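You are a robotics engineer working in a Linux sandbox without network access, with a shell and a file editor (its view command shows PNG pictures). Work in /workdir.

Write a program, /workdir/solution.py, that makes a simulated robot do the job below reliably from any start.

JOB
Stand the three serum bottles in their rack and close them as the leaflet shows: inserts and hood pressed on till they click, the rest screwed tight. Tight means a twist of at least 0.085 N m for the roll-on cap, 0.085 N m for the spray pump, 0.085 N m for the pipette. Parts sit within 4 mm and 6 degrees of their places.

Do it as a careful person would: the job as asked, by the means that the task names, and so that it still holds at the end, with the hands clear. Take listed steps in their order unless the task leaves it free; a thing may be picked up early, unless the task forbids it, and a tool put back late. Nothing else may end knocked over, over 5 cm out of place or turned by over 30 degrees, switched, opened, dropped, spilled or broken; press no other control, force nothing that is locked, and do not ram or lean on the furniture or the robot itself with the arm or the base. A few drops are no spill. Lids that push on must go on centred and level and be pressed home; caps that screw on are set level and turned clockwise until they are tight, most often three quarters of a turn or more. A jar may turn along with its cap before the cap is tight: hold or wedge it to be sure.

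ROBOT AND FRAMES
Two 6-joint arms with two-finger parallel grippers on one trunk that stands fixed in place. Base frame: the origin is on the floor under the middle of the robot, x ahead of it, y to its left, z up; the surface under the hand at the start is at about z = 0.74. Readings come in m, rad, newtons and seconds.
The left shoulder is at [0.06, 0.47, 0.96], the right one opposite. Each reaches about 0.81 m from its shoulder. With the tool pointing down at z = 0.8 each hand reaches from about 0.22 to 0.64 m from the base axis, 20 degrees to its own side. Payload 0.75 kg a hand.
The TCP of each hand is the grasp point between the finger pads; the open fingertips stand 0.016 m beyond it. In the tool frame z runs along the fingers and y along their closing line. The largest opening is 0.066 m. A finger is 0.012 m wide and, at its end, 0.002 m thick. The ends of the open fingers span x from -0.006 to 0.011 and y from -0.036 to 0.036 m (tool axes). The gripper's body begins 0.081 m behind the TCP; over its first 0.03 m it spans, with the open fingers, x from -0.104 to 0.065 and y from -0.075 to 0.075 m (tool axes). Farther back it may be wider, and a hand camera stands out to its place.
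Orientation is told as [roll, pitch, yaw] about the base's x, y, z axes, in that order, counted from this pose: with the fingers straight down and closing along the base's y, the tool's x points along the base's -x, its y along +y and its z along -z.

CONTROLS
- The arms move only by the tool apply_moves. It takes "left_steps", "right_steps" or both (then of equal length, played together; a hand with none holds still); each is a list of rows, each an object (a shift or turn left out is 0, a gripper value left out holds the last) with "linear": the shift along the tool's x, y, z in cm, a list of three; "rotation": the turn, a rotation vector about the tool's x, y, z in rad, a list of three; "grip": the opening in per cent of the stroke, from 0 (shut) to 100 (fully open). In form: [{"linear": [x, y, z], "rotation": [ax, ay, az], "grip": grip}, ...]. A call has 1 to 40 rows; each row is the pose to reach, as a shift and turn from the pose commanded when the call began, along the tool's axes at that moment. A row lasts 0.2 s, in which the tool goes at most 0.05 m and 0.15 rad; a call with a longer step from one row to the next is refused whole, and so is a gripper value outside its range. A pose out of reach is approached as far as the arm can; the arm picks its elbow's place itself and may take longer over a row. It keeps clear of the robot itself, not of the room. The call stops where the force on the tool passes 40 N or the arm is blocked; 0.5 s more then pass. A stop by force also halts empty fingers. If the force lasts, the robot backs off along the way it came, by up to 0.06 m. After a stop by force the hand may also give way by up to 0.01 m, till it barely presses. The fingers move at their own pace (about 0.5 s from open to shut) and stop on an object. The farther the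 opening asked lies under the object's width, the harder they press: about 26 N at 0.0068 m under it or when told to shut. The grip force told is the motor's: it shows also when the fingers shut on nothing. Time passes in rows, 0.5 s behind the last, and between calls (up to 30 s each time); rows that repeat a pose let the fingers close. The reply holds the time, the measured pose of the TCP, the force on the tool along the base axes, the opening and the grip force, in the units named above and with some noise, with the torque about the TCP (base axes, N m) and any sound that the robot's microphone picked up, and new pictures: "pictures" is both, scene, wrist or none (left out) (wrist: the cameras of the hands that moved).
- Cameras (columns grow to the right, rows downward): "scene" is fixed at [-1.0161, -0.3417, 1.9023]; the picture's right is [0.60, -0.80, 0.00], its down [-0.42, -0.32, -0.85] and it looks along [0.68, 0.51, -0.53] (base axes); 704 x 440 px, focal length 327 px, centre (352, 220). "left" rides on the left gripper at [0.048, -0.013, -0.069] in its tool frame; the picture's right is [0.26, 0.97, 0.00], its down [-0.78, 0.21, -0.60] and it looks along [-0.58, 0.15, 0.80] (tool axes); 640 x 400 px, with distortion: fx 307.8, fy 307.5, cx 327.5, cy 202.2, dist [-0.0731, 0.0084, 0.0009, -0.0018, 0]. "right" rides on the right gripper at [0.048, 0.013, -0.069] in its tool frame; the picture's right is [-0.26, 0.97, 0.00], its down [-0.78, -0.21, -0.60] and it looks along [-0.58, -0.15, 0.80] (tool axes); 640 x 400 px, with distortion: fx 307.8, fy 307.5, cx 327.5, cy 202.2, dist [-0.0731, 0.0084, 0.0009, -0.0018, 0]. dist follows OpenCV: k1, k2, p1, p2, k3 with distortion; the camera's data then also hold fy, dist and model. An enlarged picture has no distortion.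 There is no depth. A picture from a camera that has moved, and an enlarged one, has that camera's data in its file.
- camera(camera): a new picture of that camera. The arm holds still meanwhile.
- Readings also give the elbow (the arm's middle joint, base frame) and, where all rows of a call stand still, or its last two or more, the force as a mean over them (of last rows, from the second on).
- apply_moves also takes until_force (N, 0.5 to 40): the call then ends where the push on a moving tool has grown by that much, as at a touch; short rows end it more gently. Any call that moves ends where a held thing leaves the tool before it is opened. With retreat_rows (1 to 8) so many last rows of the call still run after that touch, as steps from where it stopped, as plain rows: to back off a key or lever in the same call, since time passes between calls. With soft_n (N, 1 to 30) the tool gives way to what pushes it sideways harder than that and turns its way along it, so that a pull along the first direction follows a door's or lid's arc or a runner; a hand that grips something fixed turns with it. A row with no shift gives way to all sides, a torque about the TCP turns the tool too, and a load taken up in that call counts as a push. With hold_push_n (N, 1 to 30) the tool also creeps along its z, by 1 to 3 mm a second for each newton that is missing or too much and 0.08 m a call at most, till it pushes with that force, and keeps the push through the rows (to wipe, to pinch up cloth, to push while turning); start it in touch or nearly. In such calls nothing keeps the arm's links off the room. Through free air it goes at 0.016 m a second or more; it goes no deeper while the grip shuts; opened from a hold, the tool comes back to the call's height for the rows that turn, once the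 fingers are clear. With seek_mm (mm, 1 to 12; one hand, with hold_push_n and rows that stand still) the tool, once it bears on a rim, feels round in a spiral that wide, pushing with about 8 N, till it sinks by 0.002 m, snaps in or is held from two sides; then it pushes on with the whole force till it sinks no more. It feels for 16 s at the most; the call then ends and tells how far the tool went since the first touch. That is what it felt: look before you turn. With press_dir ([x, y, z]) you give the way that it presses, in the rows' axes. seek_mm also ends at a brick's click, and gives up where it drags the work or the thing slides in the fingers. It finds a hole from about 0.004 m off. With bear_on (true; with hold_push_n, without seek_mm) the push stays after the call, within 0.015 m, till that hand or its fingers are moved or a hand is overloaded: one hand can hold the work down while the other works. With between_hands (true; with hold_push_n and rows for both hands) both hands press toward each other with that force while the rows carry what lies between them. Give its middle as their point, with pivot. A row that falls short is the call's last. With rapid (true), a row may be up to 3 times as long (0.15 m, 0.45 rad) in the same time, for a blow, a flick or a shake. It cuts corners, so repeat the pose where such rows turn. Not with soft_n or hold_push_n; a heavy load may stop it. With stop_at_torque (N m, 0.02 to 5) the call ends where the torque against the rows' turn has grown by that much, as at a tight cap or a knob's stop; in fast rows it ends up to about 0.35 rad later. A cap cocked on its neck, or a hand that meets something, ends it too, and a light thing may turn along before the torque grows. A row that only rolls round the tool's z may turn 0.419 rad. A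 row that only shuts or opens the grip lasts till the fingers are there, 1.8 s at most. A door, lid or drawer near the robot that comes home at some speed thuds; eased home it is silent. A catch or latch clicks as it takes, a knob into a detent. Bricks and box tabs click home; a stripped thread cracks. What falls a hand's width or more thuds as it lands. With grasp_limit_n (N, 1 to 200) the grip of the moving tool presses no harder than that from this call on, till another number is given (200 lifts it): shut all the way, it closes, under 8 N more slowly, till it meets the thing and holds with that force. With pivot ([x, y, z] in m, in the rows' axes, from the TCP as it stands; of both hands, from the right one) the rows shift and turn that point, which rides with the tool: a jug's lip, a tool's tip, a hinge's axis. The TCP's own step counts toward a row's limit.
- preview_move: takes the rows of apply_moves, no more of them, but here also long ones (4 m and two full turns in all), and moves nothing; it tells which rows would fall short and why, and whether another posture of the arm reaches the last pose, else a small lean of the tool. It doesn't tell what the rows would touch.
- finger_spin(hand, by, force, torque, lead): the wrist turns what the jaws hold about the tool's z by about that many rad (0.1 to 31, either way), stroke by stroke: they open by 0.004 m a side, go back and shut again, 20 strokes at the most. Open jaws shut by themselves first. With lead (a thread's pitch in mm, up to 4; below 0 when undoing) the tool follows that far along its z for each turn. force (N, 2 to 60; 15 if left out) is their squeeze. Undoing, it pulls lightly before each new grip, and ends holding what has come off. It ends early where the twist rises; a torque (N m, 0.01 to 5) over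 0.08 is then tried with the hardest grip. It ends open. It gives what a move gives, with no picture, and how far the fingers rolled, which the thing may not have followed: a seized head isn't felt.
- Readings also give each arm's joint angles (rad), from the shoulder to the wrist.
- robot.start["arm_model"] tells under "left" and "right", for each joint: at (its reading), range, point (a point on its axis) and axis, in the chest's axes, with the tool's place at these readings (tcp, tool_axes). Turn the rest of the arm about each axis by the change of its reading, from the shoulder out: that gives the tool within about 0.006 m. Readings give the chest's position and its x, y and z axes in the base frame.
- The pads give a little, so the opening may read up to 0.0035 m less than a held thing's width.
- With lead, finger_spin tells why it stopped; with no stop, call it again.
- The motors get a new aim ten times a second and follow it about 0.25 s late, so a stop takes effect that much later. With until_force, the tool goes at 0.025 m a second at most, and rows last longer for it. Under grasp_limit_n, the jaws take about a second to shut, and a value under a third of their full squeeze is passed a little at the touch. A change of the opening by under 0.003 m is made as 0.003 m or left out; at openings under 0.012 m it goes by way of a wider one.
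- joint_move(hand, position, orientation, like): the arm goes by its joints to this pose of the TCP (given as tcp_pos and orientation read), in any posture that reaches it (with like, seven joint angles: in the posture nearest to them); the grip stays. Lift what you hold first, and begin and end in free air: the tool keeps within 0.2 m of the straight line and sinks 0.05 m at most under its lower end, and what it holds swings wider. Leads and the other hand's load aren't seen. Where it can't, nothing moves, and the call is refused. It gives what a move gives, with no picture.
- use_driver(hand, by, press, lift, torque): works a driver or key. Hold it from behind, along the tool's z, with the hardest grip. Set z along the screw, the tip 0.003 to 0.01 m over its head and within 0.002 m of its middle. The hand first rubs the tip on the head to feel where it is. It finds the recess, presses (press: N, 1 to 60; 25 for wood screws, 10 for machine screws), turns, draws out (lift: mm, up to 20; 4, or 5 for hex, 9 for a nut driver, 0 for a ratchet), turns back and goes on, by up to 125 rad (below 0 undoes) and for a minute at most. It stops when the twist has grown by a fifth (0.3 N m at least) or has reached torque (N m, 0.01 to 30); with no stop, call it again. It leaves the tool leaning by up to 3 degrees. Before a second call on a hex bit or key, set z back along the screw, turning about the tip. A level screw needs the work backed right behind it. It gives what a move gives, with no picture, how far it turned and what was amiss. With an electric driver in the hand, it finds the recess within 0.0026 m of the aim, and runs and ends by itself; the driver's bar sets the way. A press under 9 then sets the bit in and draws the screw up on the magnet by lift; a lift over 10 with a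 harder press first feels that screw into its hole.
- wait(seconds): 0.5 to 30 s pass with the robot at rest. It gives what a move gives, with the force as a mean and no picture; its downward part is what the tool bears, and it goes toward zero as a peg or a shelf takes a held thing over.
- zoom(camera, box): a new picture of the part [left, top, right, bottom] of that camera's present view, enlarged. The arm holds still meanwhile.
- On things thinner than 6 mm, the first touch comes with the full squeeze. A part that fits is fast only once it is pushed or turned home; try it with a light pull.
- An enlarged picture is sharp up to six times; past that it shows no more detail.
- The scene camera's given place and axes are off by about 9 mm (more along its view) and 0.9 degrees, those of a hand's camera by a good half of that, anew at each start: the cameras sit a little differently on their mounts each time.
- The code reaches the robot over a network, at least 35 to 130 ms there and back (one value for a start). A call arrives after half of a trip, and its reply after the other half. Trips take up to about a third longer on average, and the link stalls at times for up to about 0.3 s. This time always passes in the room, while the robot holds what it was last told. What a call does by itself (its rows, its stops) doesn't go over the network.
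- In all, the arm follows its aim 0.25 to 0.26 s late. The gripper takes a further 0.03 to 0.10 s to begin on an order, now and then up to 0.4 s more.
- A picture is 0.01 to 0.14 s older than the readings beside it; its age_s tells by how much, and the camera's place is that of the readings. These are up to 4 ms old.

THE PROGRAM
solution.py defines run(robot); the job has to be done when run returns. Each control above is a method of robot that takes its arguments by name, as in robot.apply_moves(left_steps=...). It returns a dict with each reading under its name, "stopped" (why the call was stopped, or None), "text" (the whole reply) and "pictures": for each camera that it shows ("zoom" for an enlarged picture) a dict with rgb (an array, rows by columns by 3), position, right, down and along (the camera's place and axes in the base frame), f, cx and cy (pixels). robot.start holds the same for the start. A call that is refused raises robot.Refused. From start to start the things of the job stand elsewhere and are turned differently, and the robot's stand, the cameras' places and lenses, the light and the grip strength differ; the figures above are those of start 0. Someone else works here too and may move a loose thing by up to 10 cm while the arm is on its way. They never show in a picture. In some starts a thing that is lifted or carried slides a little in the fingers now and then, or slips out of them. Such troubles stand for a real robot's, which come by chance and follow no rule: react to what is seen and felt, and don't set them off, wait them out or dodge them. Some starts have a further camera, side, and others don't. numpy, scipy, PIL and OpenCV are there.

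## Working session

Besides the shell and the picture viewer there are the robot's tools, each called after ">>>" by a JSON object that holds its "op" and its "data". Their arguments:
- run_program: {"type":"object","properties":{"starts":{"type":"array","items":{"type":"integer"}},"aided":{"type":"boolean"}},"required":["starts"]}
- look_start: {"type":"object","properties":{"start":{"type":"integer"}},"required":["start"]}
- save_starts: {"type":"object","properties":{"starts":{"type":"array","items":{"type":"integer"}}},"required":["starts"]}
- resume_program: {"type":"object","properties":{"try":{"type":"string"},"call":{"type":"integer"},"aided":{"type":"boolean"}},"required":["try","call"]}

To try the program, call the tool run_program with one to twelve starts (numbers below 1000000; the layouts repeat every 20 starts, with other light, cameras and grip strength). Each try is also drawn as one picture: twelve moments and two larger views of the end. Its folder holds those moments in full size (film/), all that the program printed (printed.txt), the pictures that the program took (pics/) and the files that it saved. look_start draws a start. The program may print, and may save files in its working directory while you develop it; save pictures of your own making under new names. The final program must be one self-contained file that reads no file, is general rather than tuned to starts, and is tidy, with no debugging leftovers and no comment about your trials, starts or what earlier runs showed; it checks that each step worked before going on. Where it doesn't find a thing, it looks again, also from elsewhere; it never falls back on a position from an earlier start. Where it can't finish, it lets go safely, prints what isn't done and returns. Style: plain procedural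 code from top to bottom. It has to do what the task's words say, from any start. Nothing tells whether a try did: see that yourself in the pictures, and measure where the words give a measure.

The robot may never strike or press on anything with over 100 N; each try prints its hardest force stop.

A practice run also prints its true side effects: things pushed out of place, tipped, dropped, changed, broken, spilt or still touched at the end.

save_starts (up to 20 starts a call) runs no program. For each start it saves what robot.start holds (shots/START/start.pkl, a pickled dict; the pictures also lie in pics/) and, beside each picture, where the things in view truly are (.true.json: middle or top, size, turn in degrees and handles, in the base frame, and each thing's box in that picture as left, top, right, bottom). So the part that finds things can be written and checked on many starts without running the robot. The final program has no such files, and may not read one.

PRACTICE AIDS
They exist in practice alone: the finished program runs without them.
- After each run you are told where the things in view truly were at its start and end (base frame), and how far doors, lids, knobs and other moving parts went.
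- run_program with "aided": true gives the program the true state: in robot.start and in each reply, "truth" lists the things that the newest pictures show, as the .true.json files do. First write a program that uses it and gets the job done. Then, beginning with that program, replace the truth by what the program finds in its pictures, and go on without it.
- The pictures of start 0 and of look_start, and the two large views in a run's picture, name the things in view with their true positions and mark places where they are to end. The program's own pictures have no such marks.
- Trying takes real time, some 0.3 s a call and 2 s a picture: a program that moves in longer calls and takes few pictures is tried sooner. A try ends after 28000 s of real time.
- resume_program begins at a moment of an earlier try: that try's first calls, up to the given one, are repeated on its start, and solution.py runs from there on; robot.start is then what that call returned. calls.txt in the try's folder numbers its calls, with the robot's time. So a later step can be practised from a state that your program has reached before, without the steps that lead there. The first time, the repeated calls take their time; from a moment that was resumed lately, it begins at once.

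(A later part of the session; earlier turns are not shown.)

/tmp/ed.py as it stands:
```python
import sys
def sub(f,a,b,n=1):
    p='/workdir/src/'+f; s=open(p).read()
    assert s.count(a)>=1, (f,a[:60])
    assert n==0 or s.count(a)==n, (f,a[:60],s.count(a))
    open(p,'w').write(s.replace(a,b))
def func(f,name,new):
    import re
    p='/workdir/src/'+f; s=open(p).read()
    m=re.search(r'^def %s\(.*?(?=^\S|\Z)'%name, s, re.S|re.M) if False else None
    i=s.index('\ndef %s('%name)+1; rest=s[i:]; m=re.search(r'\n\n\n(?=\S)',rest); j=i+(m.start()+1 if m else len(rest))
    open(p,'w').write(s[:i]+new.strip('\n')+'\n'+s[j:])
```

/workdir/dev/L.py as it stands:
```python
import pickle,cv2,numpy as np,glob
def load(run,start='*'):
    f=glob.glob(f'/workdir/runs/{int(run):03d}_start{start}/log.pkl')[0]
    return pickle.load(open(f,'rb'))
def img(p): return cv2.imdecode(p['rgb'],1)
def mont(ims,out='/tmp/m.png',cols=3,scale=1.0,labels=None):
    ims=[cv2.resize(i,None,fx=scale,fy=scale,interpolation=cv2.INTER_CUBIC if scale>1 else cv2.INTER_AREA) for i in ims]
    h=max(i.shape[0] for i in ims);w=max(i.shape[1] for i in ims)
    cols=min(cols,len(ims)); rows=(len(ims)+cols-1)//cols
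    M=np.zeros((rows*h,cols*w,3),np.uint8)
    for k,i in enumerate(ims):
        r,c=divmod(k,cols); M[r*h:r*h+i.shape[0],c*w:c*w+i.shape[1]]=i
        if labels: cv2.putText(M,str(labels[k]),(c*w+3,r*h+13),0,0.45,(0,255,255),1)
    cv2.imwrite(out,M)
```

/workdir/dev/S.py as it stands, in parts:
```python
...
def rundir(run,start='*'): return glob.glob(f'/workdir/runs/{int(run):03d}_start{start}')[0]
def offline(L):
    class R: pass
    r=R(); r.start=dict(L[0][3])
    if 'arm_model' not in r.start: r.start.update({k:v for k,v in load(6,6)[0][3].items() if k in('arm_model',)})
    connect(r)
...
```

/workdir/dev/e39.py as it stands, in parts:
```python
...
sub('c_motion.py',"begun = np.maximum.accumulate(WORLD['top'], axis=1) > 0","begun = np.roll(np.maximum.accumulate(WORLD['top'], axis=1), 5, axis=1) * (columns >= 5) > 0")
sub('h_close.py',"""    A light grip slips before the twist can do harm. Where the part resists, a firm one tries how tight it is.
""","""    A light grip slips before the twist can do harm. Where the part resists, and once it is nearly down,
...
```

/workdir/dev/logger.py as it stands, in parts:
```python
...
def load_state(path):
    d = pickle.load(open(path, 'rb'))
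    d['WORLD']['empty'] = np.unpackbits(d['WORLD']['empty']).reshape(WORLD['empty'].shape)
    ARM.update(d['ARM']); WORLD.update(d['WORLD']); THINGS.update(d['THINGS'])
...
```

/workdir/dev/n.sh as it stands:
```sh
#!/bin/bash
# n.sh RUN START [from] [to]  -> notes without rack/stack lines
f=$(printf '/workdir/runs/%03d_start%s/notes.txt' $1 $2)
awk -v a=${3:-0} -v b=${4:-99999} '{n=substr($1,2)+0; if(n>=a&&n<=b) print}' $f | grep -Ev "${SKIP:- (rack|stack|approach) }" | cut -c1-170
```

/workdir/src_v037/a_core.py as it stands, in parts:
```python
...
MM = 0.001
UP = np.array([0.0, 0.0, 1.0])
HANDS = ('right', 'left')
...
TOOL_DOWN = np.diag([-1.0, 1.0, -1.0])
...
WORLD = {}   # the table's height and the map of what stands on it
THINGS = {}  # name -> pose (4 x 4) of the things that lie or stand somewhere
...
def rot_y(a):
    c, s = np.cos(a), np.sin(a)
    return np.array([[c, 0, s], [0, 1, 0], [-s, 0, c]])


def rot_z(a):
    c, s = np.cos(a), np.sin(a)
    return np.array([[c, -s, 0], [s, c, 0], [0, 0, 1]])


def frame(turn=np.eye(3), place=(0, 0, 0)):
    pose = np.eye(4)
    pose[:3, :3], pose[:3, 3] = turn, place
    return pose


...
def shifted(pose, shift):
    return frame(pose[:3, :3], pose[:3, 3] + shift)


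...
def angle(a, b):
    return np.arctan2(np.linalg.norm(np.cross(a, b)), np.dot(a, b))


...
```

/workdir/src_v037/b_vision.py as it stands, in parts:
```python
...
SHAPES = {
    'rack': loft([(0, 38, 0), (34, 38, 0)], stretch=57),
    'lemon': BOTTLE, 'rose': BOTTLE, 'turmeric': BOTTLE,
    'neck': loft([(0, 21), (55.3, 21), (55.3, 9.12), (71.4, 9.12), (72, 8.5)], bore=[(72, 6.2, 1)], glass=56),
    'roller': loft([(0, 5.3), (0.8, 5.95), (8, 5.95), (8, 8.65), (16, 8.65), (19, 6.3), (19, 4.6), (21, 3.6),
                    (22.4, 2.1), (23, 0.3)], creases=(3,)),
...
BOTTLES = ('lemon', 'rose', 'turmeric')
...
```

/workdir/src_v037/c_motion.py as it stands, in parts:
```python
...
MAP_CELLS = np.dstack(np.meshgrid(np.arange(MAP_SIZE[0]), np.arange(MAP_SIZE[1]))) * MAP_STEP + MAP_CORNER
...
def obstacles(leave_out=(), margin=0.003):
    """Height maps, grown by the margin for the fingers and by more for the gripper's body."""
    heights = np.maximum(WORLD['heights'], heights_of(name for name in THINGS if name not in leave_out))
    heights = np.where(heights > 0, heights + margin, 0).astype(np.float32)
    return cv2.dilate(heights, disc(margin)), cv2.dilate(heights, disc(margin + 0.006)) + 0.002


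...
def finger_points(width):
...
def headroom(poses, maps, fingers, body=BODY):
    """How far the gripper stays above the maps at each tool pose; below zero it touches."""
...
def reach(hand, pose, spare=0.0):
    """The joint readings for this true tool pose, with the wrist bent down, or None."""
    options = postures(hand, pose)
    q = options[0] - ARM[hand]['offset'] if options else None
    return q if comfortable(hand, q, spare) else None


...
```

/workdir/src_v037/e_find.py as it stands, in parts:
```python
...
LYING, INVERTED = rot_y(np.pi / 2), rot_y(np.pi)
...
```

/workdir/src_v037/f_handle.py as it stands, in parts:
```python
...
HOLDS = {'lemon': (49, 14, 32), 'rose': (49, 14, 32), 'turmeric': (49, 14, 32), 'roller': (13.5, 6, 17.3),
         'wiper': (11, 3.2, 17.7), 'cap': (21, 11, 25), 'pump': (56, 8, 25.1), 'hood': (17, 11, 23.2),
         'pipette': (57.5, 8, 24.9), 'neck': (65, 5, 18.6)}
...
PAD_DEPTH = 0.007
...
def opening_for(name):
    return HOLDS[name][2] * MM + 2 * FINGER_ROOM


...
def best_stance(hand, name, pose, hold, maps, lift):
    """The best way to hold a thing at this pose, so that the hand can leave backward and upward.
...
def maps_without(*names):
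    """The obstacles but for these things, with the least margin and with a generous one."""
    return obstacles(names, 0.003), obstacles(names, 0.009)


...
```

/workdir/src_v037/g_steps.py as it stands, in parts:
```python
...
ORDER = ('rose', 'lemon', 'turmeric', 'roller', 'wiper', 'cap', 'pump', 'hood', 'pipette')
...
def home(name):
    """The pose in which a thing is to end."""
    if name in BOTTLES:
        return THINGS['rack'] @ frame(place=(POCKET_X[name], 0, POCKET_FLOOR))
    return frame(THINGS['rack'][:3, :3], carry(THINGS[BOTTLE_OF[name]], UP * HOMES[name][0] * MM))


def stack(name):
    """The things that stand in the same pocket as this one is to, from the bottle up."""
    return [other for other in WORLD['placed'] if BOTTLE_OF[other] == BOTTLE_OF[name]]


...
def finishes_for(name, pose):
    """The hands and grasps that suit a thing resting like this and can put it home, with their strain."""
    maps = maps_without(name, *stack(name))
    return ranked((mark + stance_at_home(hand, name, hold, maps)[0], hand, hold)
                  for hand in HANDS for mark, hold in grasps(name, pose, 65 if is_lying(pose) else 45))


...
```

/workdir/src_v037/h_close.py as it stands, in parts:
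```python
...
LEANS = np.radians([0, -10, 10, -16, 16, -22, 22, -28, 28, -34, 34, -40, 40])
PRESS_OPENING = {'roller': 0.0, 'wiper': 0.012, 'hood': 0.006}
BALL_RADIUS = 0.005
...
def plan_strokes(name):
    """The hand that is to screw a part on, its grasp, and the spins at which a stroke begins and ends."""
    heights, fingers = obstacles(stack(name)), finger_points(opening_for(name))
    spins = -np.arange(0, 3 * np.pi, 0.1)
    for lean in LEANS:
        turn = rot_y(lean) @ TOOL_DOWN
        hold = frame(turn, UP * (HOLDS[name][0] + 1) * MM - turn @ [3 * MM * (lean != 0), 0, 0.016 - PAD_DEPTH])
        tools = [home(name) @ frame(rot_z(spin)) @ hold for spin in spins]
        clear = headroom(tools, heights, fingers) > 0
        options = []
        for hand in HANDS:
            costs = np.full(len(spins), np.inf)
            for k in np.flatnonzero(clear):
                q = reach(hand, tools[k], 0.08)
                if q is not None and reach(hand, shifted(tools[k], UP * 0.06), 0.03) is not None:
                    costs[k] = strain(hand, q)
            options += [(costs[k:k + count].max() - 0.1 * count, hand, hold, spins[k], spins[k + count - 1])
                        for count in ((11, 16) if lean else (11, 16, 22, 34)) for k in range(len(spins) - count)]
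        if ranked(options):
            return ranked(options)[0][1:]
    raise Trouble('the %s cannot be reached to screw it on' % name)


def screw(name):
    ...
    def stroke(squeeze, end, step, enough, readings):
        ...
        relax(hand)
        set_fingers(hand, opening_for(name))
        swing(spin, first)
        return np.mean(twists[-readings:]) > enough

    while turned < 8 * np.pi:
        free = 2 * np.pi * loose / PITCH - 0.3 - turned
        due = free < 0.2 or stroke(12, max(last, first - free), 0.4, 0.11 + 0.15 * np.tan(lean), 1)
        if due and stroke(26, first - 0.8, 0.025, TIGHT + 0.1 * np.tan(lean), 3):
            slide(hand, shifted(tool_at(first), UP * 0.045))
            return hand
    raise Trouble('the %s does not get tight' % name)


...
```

```bash
cd /workdir/dev; SKIP=" (approach|held|rack) " ./n.sh 37 90 300 480 | cut -c1-130 | head -50; SKIP=" (approach|held|stack) " ./n.sh 37 93 240 450 | cut -c1-110 | head -70
```

```text
#312 stack 0.00 [0.0,0.0,0.0]
#316 stack 0.00 [0.0,0.0,0.0]
#320 left roller 8.0 [-0.3,0.0] 6.8 rol@[477,-186,834] y119 t5 lem@[477,-186,788] y-106 t0
#324 stack 0.00 [0.0,0.0,0.0]
#331 left roller 8.0 [-0.2,-0.3] 7.2 rol@[477,-186,834] y119 t5 lem@[477,-186,788] y-106 t1
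#335 stack 0.00 [0.0,0.0,0.0]
#343 left roller 8.0 [-1.1,0.0] 7.1 rol@[476,-187,834] y119 t5 lem@[477,-186,788] y-106 t0
#347 stack 0.00 [0.0,-0.0,0.0]
#352 left roller 8.0 [-0.6,-1.0] 6.9 rol@[477,-187,834] y119 t5 lem@[477,-186,788] y-106 t0
#356 stack 0.00 [-0.0,0.0,0.0]
#364 left roller 8.0 [-0.6,1.0] 6.8 rol@[477,-185,834] y119 t4 lem@[477,-186,788] y-106 t0
#368 stack 0.00 [0.0,0.0,0.0]
#374 left roller 8.0 [1.1,-0.0] 7.0 rol@[478,-186,834] y119 t4 lem@[477,-186,788] y-106 t0
#378 stack 0.00 [0.0,-0.0,0.0]
#391 left roller 8.0 [0.5,-1.0] 6.8 rol@[477,-186,834] y120 t4 lem@[477,-187,788] y-106 t1
#395 stack 0.00 [0.0,0.0,0.0]
#400 left roller 8.0 [0.5,1.0] 6.9 rol@[478,-185,834] y119 t4 lem@[477,-187,788] y-106 t0
#404 stack 0.00 [0.0,0.0,0.0]
#409 left roller 8.0 [-0.3,0.0] 6.5 rol@[477,-186,834] y119 t4 lem@[477,-186,788] y-106 t0
#413 stack 0.00 [-0.0,0.0,0.0]
#417 left roller 8.0 [-0.2,-0.3] 6.6 rol@[477,-187,834] y119 t4 lem@[477,-186,788] y-106 t0
#421 stack 0.00 [0.0,0.0,0.0]
#427 left roller 8.0 [-2.1,0.0] 8.7 rol@[474,-186,836] y119 t4 lem@[477,-186,788] y-106 t0
#431 stack 0.00 [0.0,-0.0,0.0]
#438 left roller 8.0 [-1.1,-1.8] 7.0 rol@[476,-187,834] y119 t4 lem@[477,-186,788] y-106 t0
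#442 stack 0.00 [0.0,0.0,0.0]
#449 left roller 8.0 [-1.1,1.8] 6.9 rol@[476,-186,834] y119 t3 lem@[477,-186,788] y-107 t0
#453 stack 0.00 [0.0,0.0,0.0]
#459 left roller 8.0 [2.1,-0.0] 8.2 rol@[480,-187,835] y119 t4 lem@[477,-186,788] y-106 t0
#463 stack 0.00 [0.0,0.0,0.0]
#467 left roller 8.0 [1.0,-1.8] 8.2 rol@[477,-189,835] y119 t4 lem@[477,-187,788] y-106 t0
#471 stack 0.00 [0.0,0.0,0.0]
#475 left roller 8.0 [1.0,1.8] 7.0 rol@[477,-185,834] y119 t3 lem@[477,-187,788] y-106 t0
#476 TROUBLE the roller does not go into its place 
#244 inspect turmeric 0.83 0.95 [364.4,-188.2,741.0]
#244 direct turmeric 0.27 right -0.00
#258 rack 0.84 [0.8,0.0,-1.4,1.0] 0.84 0.93
#261 rack 0.85 [0.9,0.1,-1.4,0.7] 0.85 1.03
#265 left turmeric 19.0 [-0.3,0.0] 19.2 tur@[471,-229,806] y0 t0 tur@[471,-229,806] y0 t0
#268 rack 0.86 [1.0,0.2,-1.3,0.6] 0.84 1.14
#273 left turmeric 19.0 [-0.2,-0.3] 19.3 tur@[471,-229,806] y0 t1 tur@[471,-229,806] y0 t1
#276 rack 0.85 [0.8,0.2,-1.4,0.4] 0.84 0.93
#280 left turmeric 19.0 [-1.1,0.0] 19.6 tur@[470,-229,806] y0 t1 tur@[470,-229,806] y0 t1
#283 rack 0.84 [0.9,0.1,-1.4,0.5] 0.84 1.01
#289 left turmeric 19.0 [-0.6,-1.0] 19.3 tur@[471,-230,806] y0 t0 tur@[471,-230,806] y0 t0
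#292 rack 0.70 [0.3,-0.2,-0.2,-0.1] 0.74 1.04
#297 left turmeric 19.0 [-0.6,1.0] 18.0 tur@[471,-229,806] y0 t1 tur@[471,-229,806] y0 t1
#300 rack 0.72 [0.2,-0.1,-0.3,0.1] 0.80 0.95
#305 left turmeric 19.0 [1.1,-0.0] 18.2 tur@[471,-229,806] y0 t0 tur@[471,-229,806] y0 t0
#308 rack 0.81 [0.9,0.1,-1.3,1.5] 0.81 1.12
#313 left turmeric 19.0 [0.5,-1.0] 19.5 tur@[471,-230,806] y0 t1 tur@[471,-230,806] y0 t1
#316 rack 0.77 [0.7,0.1,-1.3,0.8] 0.74 0.17
#320 left turmeric 19.0 [0.5,1.0] 19.1 tur@[471,-229,806] y0 t0 tur@[471,-229,806] y0 t0
#323 rack 0.85 [0.9,0.2,-1.3,0.0] 0.84 1.06
#327 left turmeric 19.0 [-0.3,0.0] 19.3 tur@[471,-229,806] y0 t0 tur@[471,-229,806] y0 t0
#330 rack 0.85 [0.7,0.3,-1.4,1.0] 0.85 0.84
#334 left turmeric 19.0 [-0.2,-0.3] 19.3 tur@[471,-229,806] y0 t0 tur@[471,-229,806] y0 t0
#337 rack 0.84 [1.1,0.0,-1.3,1.6] 0.84 1.31
#341 left turmeric 19.0 [-2.1,0.0] 18.6 tur@[470,-229,806] y0 t1 tur@[470,-229,806] y0 t1
#344 rack 0.83 [0.9,0.2,-1.3,1.5] 0.81 1.12
#350 left turmeric 19.0 [-1.1,-1.8] 18.4 tur@[471,-230,805] y0 t2 tur@[471,-230,805] y0 t2
#353 rack 0.70 [0.7,0.2,-1.2,2.7] 0.71 1.03
#359 left turmeric 19.0 [-1.1,1.8] 19.4 tur@[471,-228,806] y0 t1 tur@[471,-228,806] y0 t1
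#362 rack 0.80 [1.0,0.0,-1.6,0.3] 0.79 1.08
#374 left turmeric 19.0 [2.1,-0.0] 23.6 tur@[474,-229,810] y0 t1 tur@[474,-229,810] y0 t1
#377 rack 0.82 [0.6,0.2,-1.4,1.4] 0.74 1.76
#387 left turmeric 19.0 [1.0,-1.8] 19.0 tur@[471,-231,806] y0 t0 tur@[471,-231,806] y0 t0
#390 rack 0.77 [0.8,0.3,-1.4,1.2] 0.77 1.04
#402 left turmeric 19.0 [1.0,1.8] 22.7 tur@[474,-228,810] y0 t1 tur@[474,-228,810] y0 t1
#403 TROUBLE the turmeric does not go into its place 
#415 STEP turmeric
#424 inspect turmeric 0.83 0.96 [485.1,-506.3,740.4]
#424 direct turmeric 0.17 right -0.00
#438 rack 0.71 [0.8,-0.2,-1.5,1.2] 0.71 1.04
#441 rack 0.84 [0.9,0.3,-1.4,-0.2] 0.84 1.10
#448 left turmeric 19.0 [-0.3,0.0] 19.2 tur@[472,-228,806] y0 t0 tur@[472,-228,806] y0 t0
```

```bash
cd /workdir/dev; cat > q3.py <<'EOF'
from S import *
import sys
def spans(name):
    heights, fingers = obstacles(stack(name)), finger_points(opening_for(name))
    spins = -np.arange(0, 3 * np.pi, 0.1); out=[]
    for lean in LEANS:
        turn = rot_y(lean) @ TOOL_DOWN
        hold = frame(turn, UP * (HOLDS[name][0] + 1) * MM - turn @ [3 * MM * (lean != 0), 0, 0.016 - PAD_DEPTH])
        tools = [home(name) @ frame(rot_z(spin)) @ hold for spin in spins]
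        clear = headroom(tools, heights, fingers) > 0; best=0; br=0
        for hand in HANDS:
            ok=np.array([reach(hand,t,0.08) is not None and reach(hand, shifted(t, UP * 0.06), 0.03) is not None for t in tools])
            f=lambda v:max(map(len,''.join('x' if a else ' ' for a in v).split()),default=0)
            best=max(best,f(ok&clear)); br=max(br,f(ok))
        out.append('%d:%d/%d'%(np.degrees(lean).round(),best,br))
    return ' '.join(out)
for run,st in ((37,92),(37,95),(37,89),(36,87),(35,94),(35,80)):
    L=load(run,st); offline(L)
    load_state(sorted(glob.glob(rundir(run,st)+'/st_pipette_*'),key=lambda f:int(f.split('_')[-1][:-4]))[0])
    THINGS['pipette']=home('pipette'); WORLD['placed']=list(ORDER)
    print(st,'pip',spans('pipette'))
    for n in ('pipette','hood'): del THINGS[n]; WORLD['placed'].remove(n)
    print(st,'pum',spans('pump'))
    for n in ('pump',): del THINGS[n]; WORLD['placed'].remove(n)
    print(st,'cap',spans('cap'))
EOF
python3 q3.py; SKIP=" (approach|held|stack|rack) " ./n.sh 37 92 1100 1400 | cut -c1-150
```

```text
92 pip 0:0/0 -10:0/0 10:0/0 -16:7/13 16:5/7 -22:8/19 22:7/9 -28:8/21 28:8/10 -34:9/23 34:9/11 -40:9/12 40:9/11
92 pum 0:0/0 -10:27/27 10:13/13 -16:29/29 16:13/14 -22:29/29 22:14/14 -28:13/29 28:14/15 -34:13/29 34:13/15 -40:12/12 40:12/12
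92 cap 0:52/52 -10:47/47 10:22/22 -16:41/41 16:20/20 -22:38/38 22:19/19 -28:37/37 28:18/18 -34:35/35 34:17/17 -40:15/15 40:14/14
95 pip 0:60/60 -10:40/60 10:31/61 -16:39/60 16:30/61 -22:36/53 22:25/25 -28:33/47 28:21/23 -34:19/19 34:16/18 -40:17/17 40:15/17
95 pum 0:60/60 -10:60/60 10:25/25 -16:45/45 16:20/21 -22:40/40 22:20/20 -28:29/38 28:19/19 -34:17/17 34:16/16 -40:14/15 40:14/15
95 cap 0:0/0 -10:28/28 10:14/14 -16:30/30 16:14/14 -22:30/30 22:15/15 -28:30/30 28:15/15 -34:30/30 34:15/15 -40:15/15 40:13/13
89 pip 0:0/0 -10:25/25 10:12/12 -16:16/27 16:12/13 -22:13/28 22:10/14 -28:10/29 28:9/14 -34:9/29 34:9/14 -40:10/12 40:9/12
89 pum 0:56/56 -10:56/56 10:29/29 -16:46/46 16:18/22 -22:36/42 22:16/20 -28:15/40 28:15/19 -34:15/18 34:14/17 -40:14/15 40:14/15
89 cap 0:55/55 -10:55/55 10:55/55 -16:55/55 16:55/55 -22:55/55 22:55/55 -28:51/51 28:25/25 -34:22/22 34:21/21 -40:19/19 40:19/19
87 pip 0:61/61 -10:61/61 10:27/27 -16:30/46 16:22/22 -22:28/41 22:20/20 -28:27/39 28:19/19 -34:18/18 34:17/17 -40:15/15 40:15/15
87 pum 0:61/61 -10:42/42 10:20/20 -16:37/37 16:18/18 -22:36/36 22:17/17 -28:26/34 28:17/17 -34:26/34 34:16/16 -40:14/14 40:13/14
87 cap 0:0/0 -10:24/24 10:13/13 -16:27/27 16:13/13 -22:28/28 22:14/14 -28:28/28 28:14/14 -34:29/29 34:14/14 -40:13/13 40:13/13
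94 pip 0:0/0 -10:0/0 10:0/0 -16:0/0 16:0/0 -22:6/7 22:4/4 -28:11/15 28:7/7 -34:12/17 34:8/8 -40:13/19 40:9/10
94 pum 0:0/0 -10:0/0 10:0/0 -16:0/0 16:0/0 -22:11/11 22:5/5 -28:13/16 28:8/8 -34:14/19 34:9/9 -40:14/21 40:14/20
94 cap 0:0/0 -10:0/0 10:0/0 -16:0/0 16:0/0 -22:10/10 22:5/5 -28:16/16 28:7/7 -34:19/19 34:9/9 -40:21/21 40:10/10
80 pip 0:50/50 -10:41/41 10:20/20 -16:28/37 16:18/18 -22:26/35 22:17/17 -28:26/34 28:17/17 -34:15/16 34:15/15 -40:13/13 40:13/13
80 pum 0:0/0 -10:23/23 10:12/12 -16:27/27 16:13/13 -22:27/27 22:14/14 -28:24/28 28:14/14 -34:24/29 34:14/14 -40:12/12 40:11/11
80 cap 0:0/0 -10:0/0 10:0/0 -16:11/11 16:7/7 -22:18/18 22:9/9 -28:21/21 28:10/10 -34:23/23 34:11/11 -40:11/11 40:11/11
#1112 left pipette 64.0 [-0.3,0.0] 21.3 pip@[575,-113,833] y157 t1 tur@[574,-113,788] y-98 t0
#1126 left pipette 17.3 [-0.3,0.0] 5.2 pip@[574,-113,817] y158 t0 tur@[574,-113,788] y-97 t0
#1131 seat pipette 0.99 0.92 [0.2,0.5,5.8] 0.52 pip@[574,-113,817] y158 t0
#1134 seat pipette 0.99 0.98 [-0.0,0.8,6.4] 0.67 pip@[574,-113,817] y158 t0
#1134 TROUBLE the pipette cannot be reached to screw it on 
#1137 STEP pipette
#1139 seat pipette 0.98 0.98 [0.4,0.4,6.1] 0.99 pip@[574,-113,817] y158 t0
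#1142 seat pipette 0.99 0.95 [0.1,0.6,6.4] 0.64 pip@[574,-113,817] y158 t0
#1142 strokes pipette right 16.0 1.00
#1156 stroke 1.00 4 3 2 pip@[575,-112,816] y101 t0 ] y-98 t0
#1167 stroke 2.00 3 5 0 pip@[574,-113,816] y45 t0  y-100 t0
#1177 stroke 3.0 2 2 -6 pip@[574,-113,815] y-13 t0  y-100 t0
#1187 stroke 4.0 2 2 0 pip@[573,-113,815] y-69 t1  y-100 t1
#1200 stroke 5.0 -3 5 2 pip@[574,-113,814] y-126 t0  y-100 t0
#1210 stroke 6.0 2 7 1 pip@[573,-114,814] y177 t1 ] y-99 t1
#1221 stroke 7.0 -1 4 4 pip@[572,-113,814] y120 t2  y-100 t2
#1231 stroke 8.0 8 1 5 pip@[573,-113,813] y64 t2  y-100 t2
#1241 stroke 9.0 -2 -1 -2 pip@[574,-113,814] y7 t0  y-100 t0
#1251 stroke 10.0 2 0 0 pip@[574,-113,812] y-50 t0  y-100 t0
#1260 stroke 11.0 7 4 -1 pip@[573,-113,812] y-106 t0  y-100 t0
#1268 stroke 12.0 -5 -4 -3 pip@[573,-113,811] y-163 t1  y-100 t1
#1274 stroke 12.3 -1 pip@[574,-113,811] y-178 t0  y-100 t0
#1314 stroke 13.1 2 7 10 11 10 8 11 14 13 10 5 8 9 10 18 14 20 13 20 12 13 18 12 17 18 20 18 16 15 16 18 21 pip@[574,-113,811] y154 t0  y-101 t0
#1331 stroke 13.4 1 17 18 19 19 20 14 26 19 22 24 27 pip@[574,-113,811] y154 t0  y-101 t0
#1337 seat pipette 0.97 0.98 [0.0,-0.1,-0.1] 0.03 pip@[574,-113,811] y154 t0
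#1340 seat pipette 0.98 1.00 [0.3,0.0,0.0] 0.14 pip@[574,-113,811] y154 t0
```

```bash
cd /workdir/dev; cat > e1_.py <<'EOF'
from ed import *
sub('h_close.py',"""    for lean in LEANS:
        turn = rot_y(lean) @ TOOL_DOWN
        hold = frame(turn, UP * (HOLDS[name][0] + 1)""","""    for shortest, lean in product((11, 8, 6), LEANS):
        turn = rot_y(lean) @ TOOL_DOWN
        hold = frame(turn, UP * (HOLDS[name][0] + 1)""")
sub('h_close.py',"for count in ((11, 16) if lean else (11, 16, 22, 34))","for count in ((shortest, 16) if lean else (shortest, 16, 22, 34))")
sub('h_close.py',"stroke(26, first - 0.8, 0.025","stroke(26, max(last, first - 0.8), 0.025")
EOF
python3 e1_.py; rm e1_.py; cat lay.py | head -20; python3 - <<'EOF'
import glob,json
for s in range(20):
    T={}
    for f in glob.glob('/workdir/shots/%d/pics/*.true.json'%s):
        d=json.load(open(f)); d=d if isinstance(d,list) else d.get('things',d)
        for t in d: T[t['name']]=t
    r=T.get('bottle rack'); b=T.get('pipette block')
    xs=[(round(t['centre'][0],2),round(t['centre'][1],2)) for n,t in T.items() if any(k in n for k in('serum bottle','roll','pump','wiper')) or n=='pipette']
    print(s,r and (r['centre'][:2],r['yaw']),b and b['centre'][:2],'x',min(x for x,y in xs),max(x for x,y in xs),'y',min(y for x,y in xs),max(y for x,y in xs))
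EOF
```

```text
0 ([0.594, -0.198], 148.0) [0.56, -0.34] x 0.4 0.65 y -0.41 0.1
1 ([0.52, -0.011], 73.0) [0.46, -0.34] x 0.28 0.59 y -0.43 -0.04
2 ([0.451, -0.126], 95.0) [0.46, -0.34] x 0.31 0.58 y -0.41 0.02
3 ([0.478, -0.208], 93.0) [0.46, -0.34] x 0.34 0.57 y -0.24 0.11
4 ([0.438, -0.201], 103.0) [0.46, -0.34] x 0.28 0.58 y -0.44 0.11
5 ([0.483, -0.101], -104.0) [0.46, -0.34] x 0.31 0.58 y -0.42 0.06
6 ([0.467, -0.068], 93.0) [0.46, -0.34] x 0.33 0.56 y -0.47 0.07
7 ([0.57, -0.235], -87.0) [0.56, -0.39] x 0.42 0.68 y -0.46 0.06
8 ([0.479, -0.215], 39.0) [0.46, -0.34] x 0.32 0.56 y -0.35 0.06
9 ([0.494, -0.145], 75.0) [0.46, -0.34] x 0.31 0.61 y -0.33 0.1
10 ([0.46, -0.244], -106.0) [0.46, -0.39] x 0.29 0.59 y -0.39 0.04
11 ([0.487, -0.223], -90.0) [0.46, -0.44] x 0.31 0.59 y -0.38 -0.03
12 ([0.566, -0.173], 82.0) [0.46, -0.34] x 0.32 0.55 y -0.13 0.1
13 ([0.47, -0.17], -90.0) [0.46, -0.34] x 0.29 0.56 y -0.4 0.02
14 ([0.623, -0.153], 116.0) [0.56, -0.34] x 0.41 0.65 y -0.39 0.09
15 ([0.483, -0.123], -85.0) [0.46, -0.34] x 0.3 0.53 y -0.39 0.05
16 ([0.471, -0.193], -92.0) [0.46, -0.34] x 0.32 0.6 y -0.45 0.05
17 ([0.498, -0.195], -180.0) [0.46, -0.34] x 0.29 0.54 y -0.45 0.05
18 ([0.468, 0.055], 178.0) [0.41, -0.34] x 0.3 0.52 y -0.31 -0.03
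19 ([0.47, -0.22], -90.0) [0.46, -0.39] x 0.33 0.58 y -0.5 0.02cat: lay.py: No such file or directory
```

```bash
cd /workdir/dev; cat > k9.py <<'EOF'
# Monte Carlo: can every step be planned at home for random rack poses?
from S import *
import sys
rng=np.random.default_rng(int(sys.argv[1])); L=load(35,94); offline(L)
load_state(sorted(glob.glob(rundir(35,94)+'/st_rose_*'))[0])
H=WORLD['heights'].copy(); WORLD['heights']=np.where((MAP_CELLS[...,0]<0.72)&(MAP_CELLS[...,0]>0.17)&(abs(MAP_CELLS[...,1]+0.1)<0.45),0,H).astype(np.float32)
def can_press(name):
    maps, top = maps_without(*stack(name)), UP * SHAPES[name]['height']
    for lean in LEANS:
        turn = rot_y(lean) @ TOOL_DOWN
        hold = frame(turn, top - UP * BALL_RADIUS - turn @ [3.2 * MM, 0, 0.016 + BALL_RADIUS]) if name=='roller' else frame(turn, top - turn @ [(3.2 - 5.4 * np.sign(lean)) * MM, 0, 0.016])
        if any(best_stance(hand, name, THINGS[name], hold, maps, 0.025)[1] is not None for hand in HANDS): return 'P%d'%round(np.degrees(lean))
    return 'P!!'
for k in range(int(sys.argv[2])):
    x,y,a=rng.uniform(float(sys.argv[3]),float(sys.argv[4])),rng.uniform(-0.25,0.06),rng.choice([90,-90,rng.uniform(-180,180)])+rng.uniform(-25,25)
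    THINGS.clear(); WORLD['placed']=[]; THINGS['rack']=WORLD['rack']=frame(rot_z(np.radians(a)),(x,y,WORLD['table'])); out=[]
    for name in ORDER:
        f=finishes_for(name,frame(LYING if name in('pump','pipette','cap','roller') else np.eye(3)))
        s=name[:3]+(':%.1f'%f[0][0] if f else ':!!')
        THINGS[name]=home(name); WORLD['placed'].append(name)
        if name in PRESS_OPENING: s+=can_press(name)
        elif name not in BOTTLES:
            try: h,hold,first,last=plan_strokes(name); s+='S%d/%.1f'%(round(np.degrees(angle(hold[:3,2],-UP))),first-last)
            except Trouble: s+='S!!'
        out.append(s)
    print('%.2f %.2f %4d'%(x,y,a),' '.join(out),flush=True)
EOF
(timeout 550 python3 k9.py 1 20 0.56 0.65 > /tmp/k9a.txt &  timeout 550 python3 k9.py 2 20 0.42 0.58 > /tmp/k9b.txt; wait); sort /tmp/k9b.txt /tmp/k9a.txt
```

```text
0.42 0.01   67 ros:0.3 lem:0.1 tur:0.2 rol:1.2P0 wip:0.0P0 cap:1.2S0/3.3 pum:1.3S10/1.5 hoo:0.2P-10 pip:1.2S0/3.3
0.44 -0.24  -92 ros:0.1 lem:0.1 tur:0.2 rol:1.1P0 wip:0.0P0 cap:1.1S0/3.3 pum:1.0S0/3.3 hoo:0.0P0 pip:0.9S0/3.3
0.45 -0.20 -109 ros:0.1 lem:0.1 tur:0.1 rol:1.2P0 wip:0.0P0 cap:1.2S0/3.3 pum:1.1S0/3.3 hoo:0.0P0 pip:1.0S0/3.3
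0.46 -0.04 -112 ros:0.2 lem:0.5 tur:0.1 rol:1.2P-10 wip:0.0P0 cap:1.2S16/1.5 pum:1.2S10/1.5 hoo:0.2P-10 pip:1.2S0/3.3
0.46 -0.16  -84 ros:0.1 lem:0.1 tur:0.2 rol:1.1P0 wip:0.0P0 cap:1.1S0/3.3 pum:1.3S0/3.3 hoo:0.0P0 pip:1.1S0/3.3
0.47 -0.09   66 ros:0.1 lem:0.1 tur:0.4 rol:1.1P0 wip:0.3P10 cap:1.1S0/3.3 pum:1.1S0/3.3 hoo:0.1P0 pip:1.2S16/1.0
0.47 0.04   79 ros:0.4 lem:0.4 tur:0.1 rol:1.3P-10 wip:0.0P0 cap:1.3S10/1.5 pum:1.3S10/1.5 hoo:0.2P-10 pip:1.2S0/3.3
0.48 -0.19  -70 ros:0.0 lem:0.2 tur:0.2 rol:1.1P0 wip:0.0P0 cap:1.1S0/3.3 pum:1.2S0/3.3 hoo:0.0P0 pip:1.1S0/3.3
0.48 0.05   85 ros:0.4 lem:0.7 tur:0.1 rol:1.2P10 wip:0.0P0 cap:1.2S16/1.0 pum:1.3S10/1.5 hoo:0.2P-10 pip:1.2S0/3.3
0.49 -0.05  -80 ros:0.4 lem:0.6 tur:0.2 rol:1.3P10 wip:0.1P0 cap:1.3S16/1.0 pum:1.3S10/1.5 hoo:0.3P-10 pip:1.2S0/3.3
0.50 -0.06  111 ros:0.4 lem:0.5 tur:0.5 rol:1.2P0 wip:0.3P-16 cap:1.2S10/1.5 pum:1.1S10/1.5 hoo:0.3P-10 pip:1.3S16/1.0
0.50 -0.07  109 ros:0.4 lem:0.4 tur:0.5 rol:1.2P0 wip:0.3P-16 cap:1.2S0/3.3 pum:1.1S10/1.5 hoo:0.3P-10 pip:1.3S22/1.0
0.52 0.01  -80 ros:0.8 lem:0.5 tur:1.0 rol:1.1P-10 wip:0.4P-16 cap:1.1S10/1.5 pum:1.2S28/1.0 hoo:0.6P-22 pip:1.3S16/1.0
0.53 -0.08 -117 ros:0.4 lem:1.0 tur:0.1 rol:1.1P-22 wip:0.0P0 cap:1.1S28/1.0 pum:1.3S10/1.0 hoo:0.3P-10 pip:1.2S0/3.3
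0.53 -0.11  106 ros:0.3 lem:0.4 tur:0.8 rol:1.2P0 wip:0.3P10 cap:1.2S0/3.3 pum:1.3S10/1.5 hoo:0.3P-10 pip:1.1S28/1.0
0.53 -0.22 -123 ros:0.1 lem:0.2 tur:0.1 rol:1.2P-10 wip:0.0P0 cap:1.2S10/1.5 pum:1.3S0/3.3 hoo:0.0P0 pip:1.1S0/3.3
0.53 0.01   85 ros:1.1 lem:0.8 tur:0.9 rol:1.1P-16 wip:0.3P10 cap:1.0S16/1.0 pum:1.2S28/1.0 hoo:0.6P-22 pip:1.3S16/1.5
0.54 -0.07  113 ros:0.4 lem:0.8 tur:0.8 rol:1.2P-10 wip:0.5P16 cap:1.3S10/1.0 pum:1.1S16/1.0 hoo:0.4P-16 pip:1.2S28/1.0
0.54 -0.15  -91 ros:0.3 lem:0.8 tur:0.2 rol:1.3P-10 wip:0.0P0 cap:1.3S16/1.5 pum:1.3S0/3.3 hoo:0.2P0 pip:1.2S0/3.3
0.54 -0.19   78 ros:0.1 lem:0.1 tur:0.4 rol:1.1P0 wip:0.2P-10 cap:1.1S0/3.3 pum:1.3S0/3.3 hoo:0.0P0 pip:1.3S10/1.5
0.56 -0.02   28 ros:0.9 lem:0.4 tur:2.2 rol:1.1P-10 wip:1.2P-40 cap:1.1S16/1.5 pum:1.1S34/0.7 hoo:0.7P-28 pip:1.4S!!
0.56 -0.09  -82 ros:0.6 lem:1.4 tur:0.8 rol:1.1P-22 wip:0.3P-10 cap:1.0S28/1.0 pum:1.3S22/1.5 hoo:0.4P-16 pip:1.2S10/1.5
0.58 -0.01 -125 ros:0.9 lem:1.4 tur:0.5 rol:1.0P-34 wip:0.4P-16 cap:1.0S40/0.7 pum:1.0S40/1.0 hoo:0.8P-34 pip:1.2S22/1.5
0.58 -0.17   89 ros:0.4 lem:0.3 tur:1.1 rol:1.2P0 wip:0.5P-16 cap:1.2S0/3.3 pum:1.3S10/1.5 hoo:0.3P-10 pip:1.3S22/0.7
0.58 -0.20 -109 ros:0.4 lem:0.8 tur:0.1 rol:1.3P-16 wip:0.0P0 cap:1.3S22/1.5 pum:1.3S10/1.5 hoo:0.2P-10 pip:1.2S0/3.3
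0.58 -0.22  146 ros:0.2 lem:0.7 tur:0.2 rol:1.2P-10 wip:0.0P0 cap:1.2S10/1.0 pum:1.3S0/3.3 hoo:0.2P0 pip:1.2S0/3.3
0.59 -0.11   85 ros:0.9 lem:0.6 tur:2.0 rol:1.2P-10 wip:0.6P-28 cap:1.3S10/1.5 pum:1.3S22/1.0 hoo:0.5P16 pip:1.5S!!
0.60 -0.17 -170 ros:0.4 lem:1.2 tur:0.1 rol:1.2P-28 wip:0.1P0 cap:1.2S34/1.0 pum:1.3S16/1.0 hoo:0.4P-16 pip:1.2S0/3.3
0.60 0.01  -30 ros:1.3 lem:0.6 tur:!! rol:1.1P-22 wip:1.7P!! cap:1.0S28/1.0 pum:1.3S!! hoo:1.1P-40 pip:1.8S!!
0.61 -0.09  105 ros:0.7 lem:1.0 tur:1.4 rol:1.2P16 wip:0.7P28 cap:1.2S22/1.0 pum:1.2S40/1.0 hoo:0.6P-28 pip:1.1S40/0.7
0.61 0.04 -137 ros:0.8 lem:1.6 tur:0.7 rol:1.0P-34 wip:0.7P28 cap:1.0S40/0.7 pum:1.2S40/1.0 hoo:0.8P-34 pip:1.2S34/1.0
0.62 -0.01  -69 ros:1.7 lem:1.2 tur:1.6 rol:1.2P-28 wip:0.8P-34 cap:1.1S34/1.0 pum:1.1S!! hoo:1.3P-40 pip:1.0S40/0.7
0.62 -0.01  105 ros:!! lem:1.8 tur:1.6 rol:1.1P-34 wip:0.7P28 cap:1.0S40/0.7 pum:1.6S!! hoo:1.6P!! pip:1.1S40/1.0
0.62 0.01  -83 ros:!! lem:2.4 tur:2.2 rol:1.1P-28 wip:0.9P-40 cap:1.1S40/1.0 pum:1.7S!! hoo:1.7P!! pip:1.0S40/0.7
0.63 -0.20  -54 ros:0.5 lem:0.8 tur:1.0 rol:1.3P10 wip:0.4P-22 cap:1.3S16/1.0 pum:1.3S22/1.5 hoo:0.5P16 pip:1.2S34/1.0
0.63 0.05   89 ros:!! lem:!! tur:1.5 rol:1.3P40 wip:0.7P-28 cap:1.4S!! pum:1.3S40/0.7 hoo:1.2P-40 pip:1.2S34/1.0
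0.64 -0.07  106 ros:1.3 lem:1.2 tur:2.4 rol:1.2P-28 wip:1.3P-40 cap:1.1S40/1.0 pum:1.1S40/0.5 hoo:1.0P34 pip:1.4S!!
0.64 -0.12   40 ros:0.8 lem:0.3 tur:!! rol:1.3P-10 wip:1.9P!! cap:1.3S16/1.5 pum:2.1S34/0.7 hoo:0.7P-28 pip:!!S!!
0.64 0.01   98 ros:!! lem:!! tur:!! rol:1.0P-40 wip:0.8P-34 cap:1.1S!! pum:1.9S!! hoo:!!P!! pip:1.0S40/1.0
0.65 0.05   92 ros:!! lem:!! tur:1.9 rol:1.5P!! wip:0.7P28 cap:1.6S!! pum:1.5S!! hoo:1.4P40 pip:1.1S40/1.0
```

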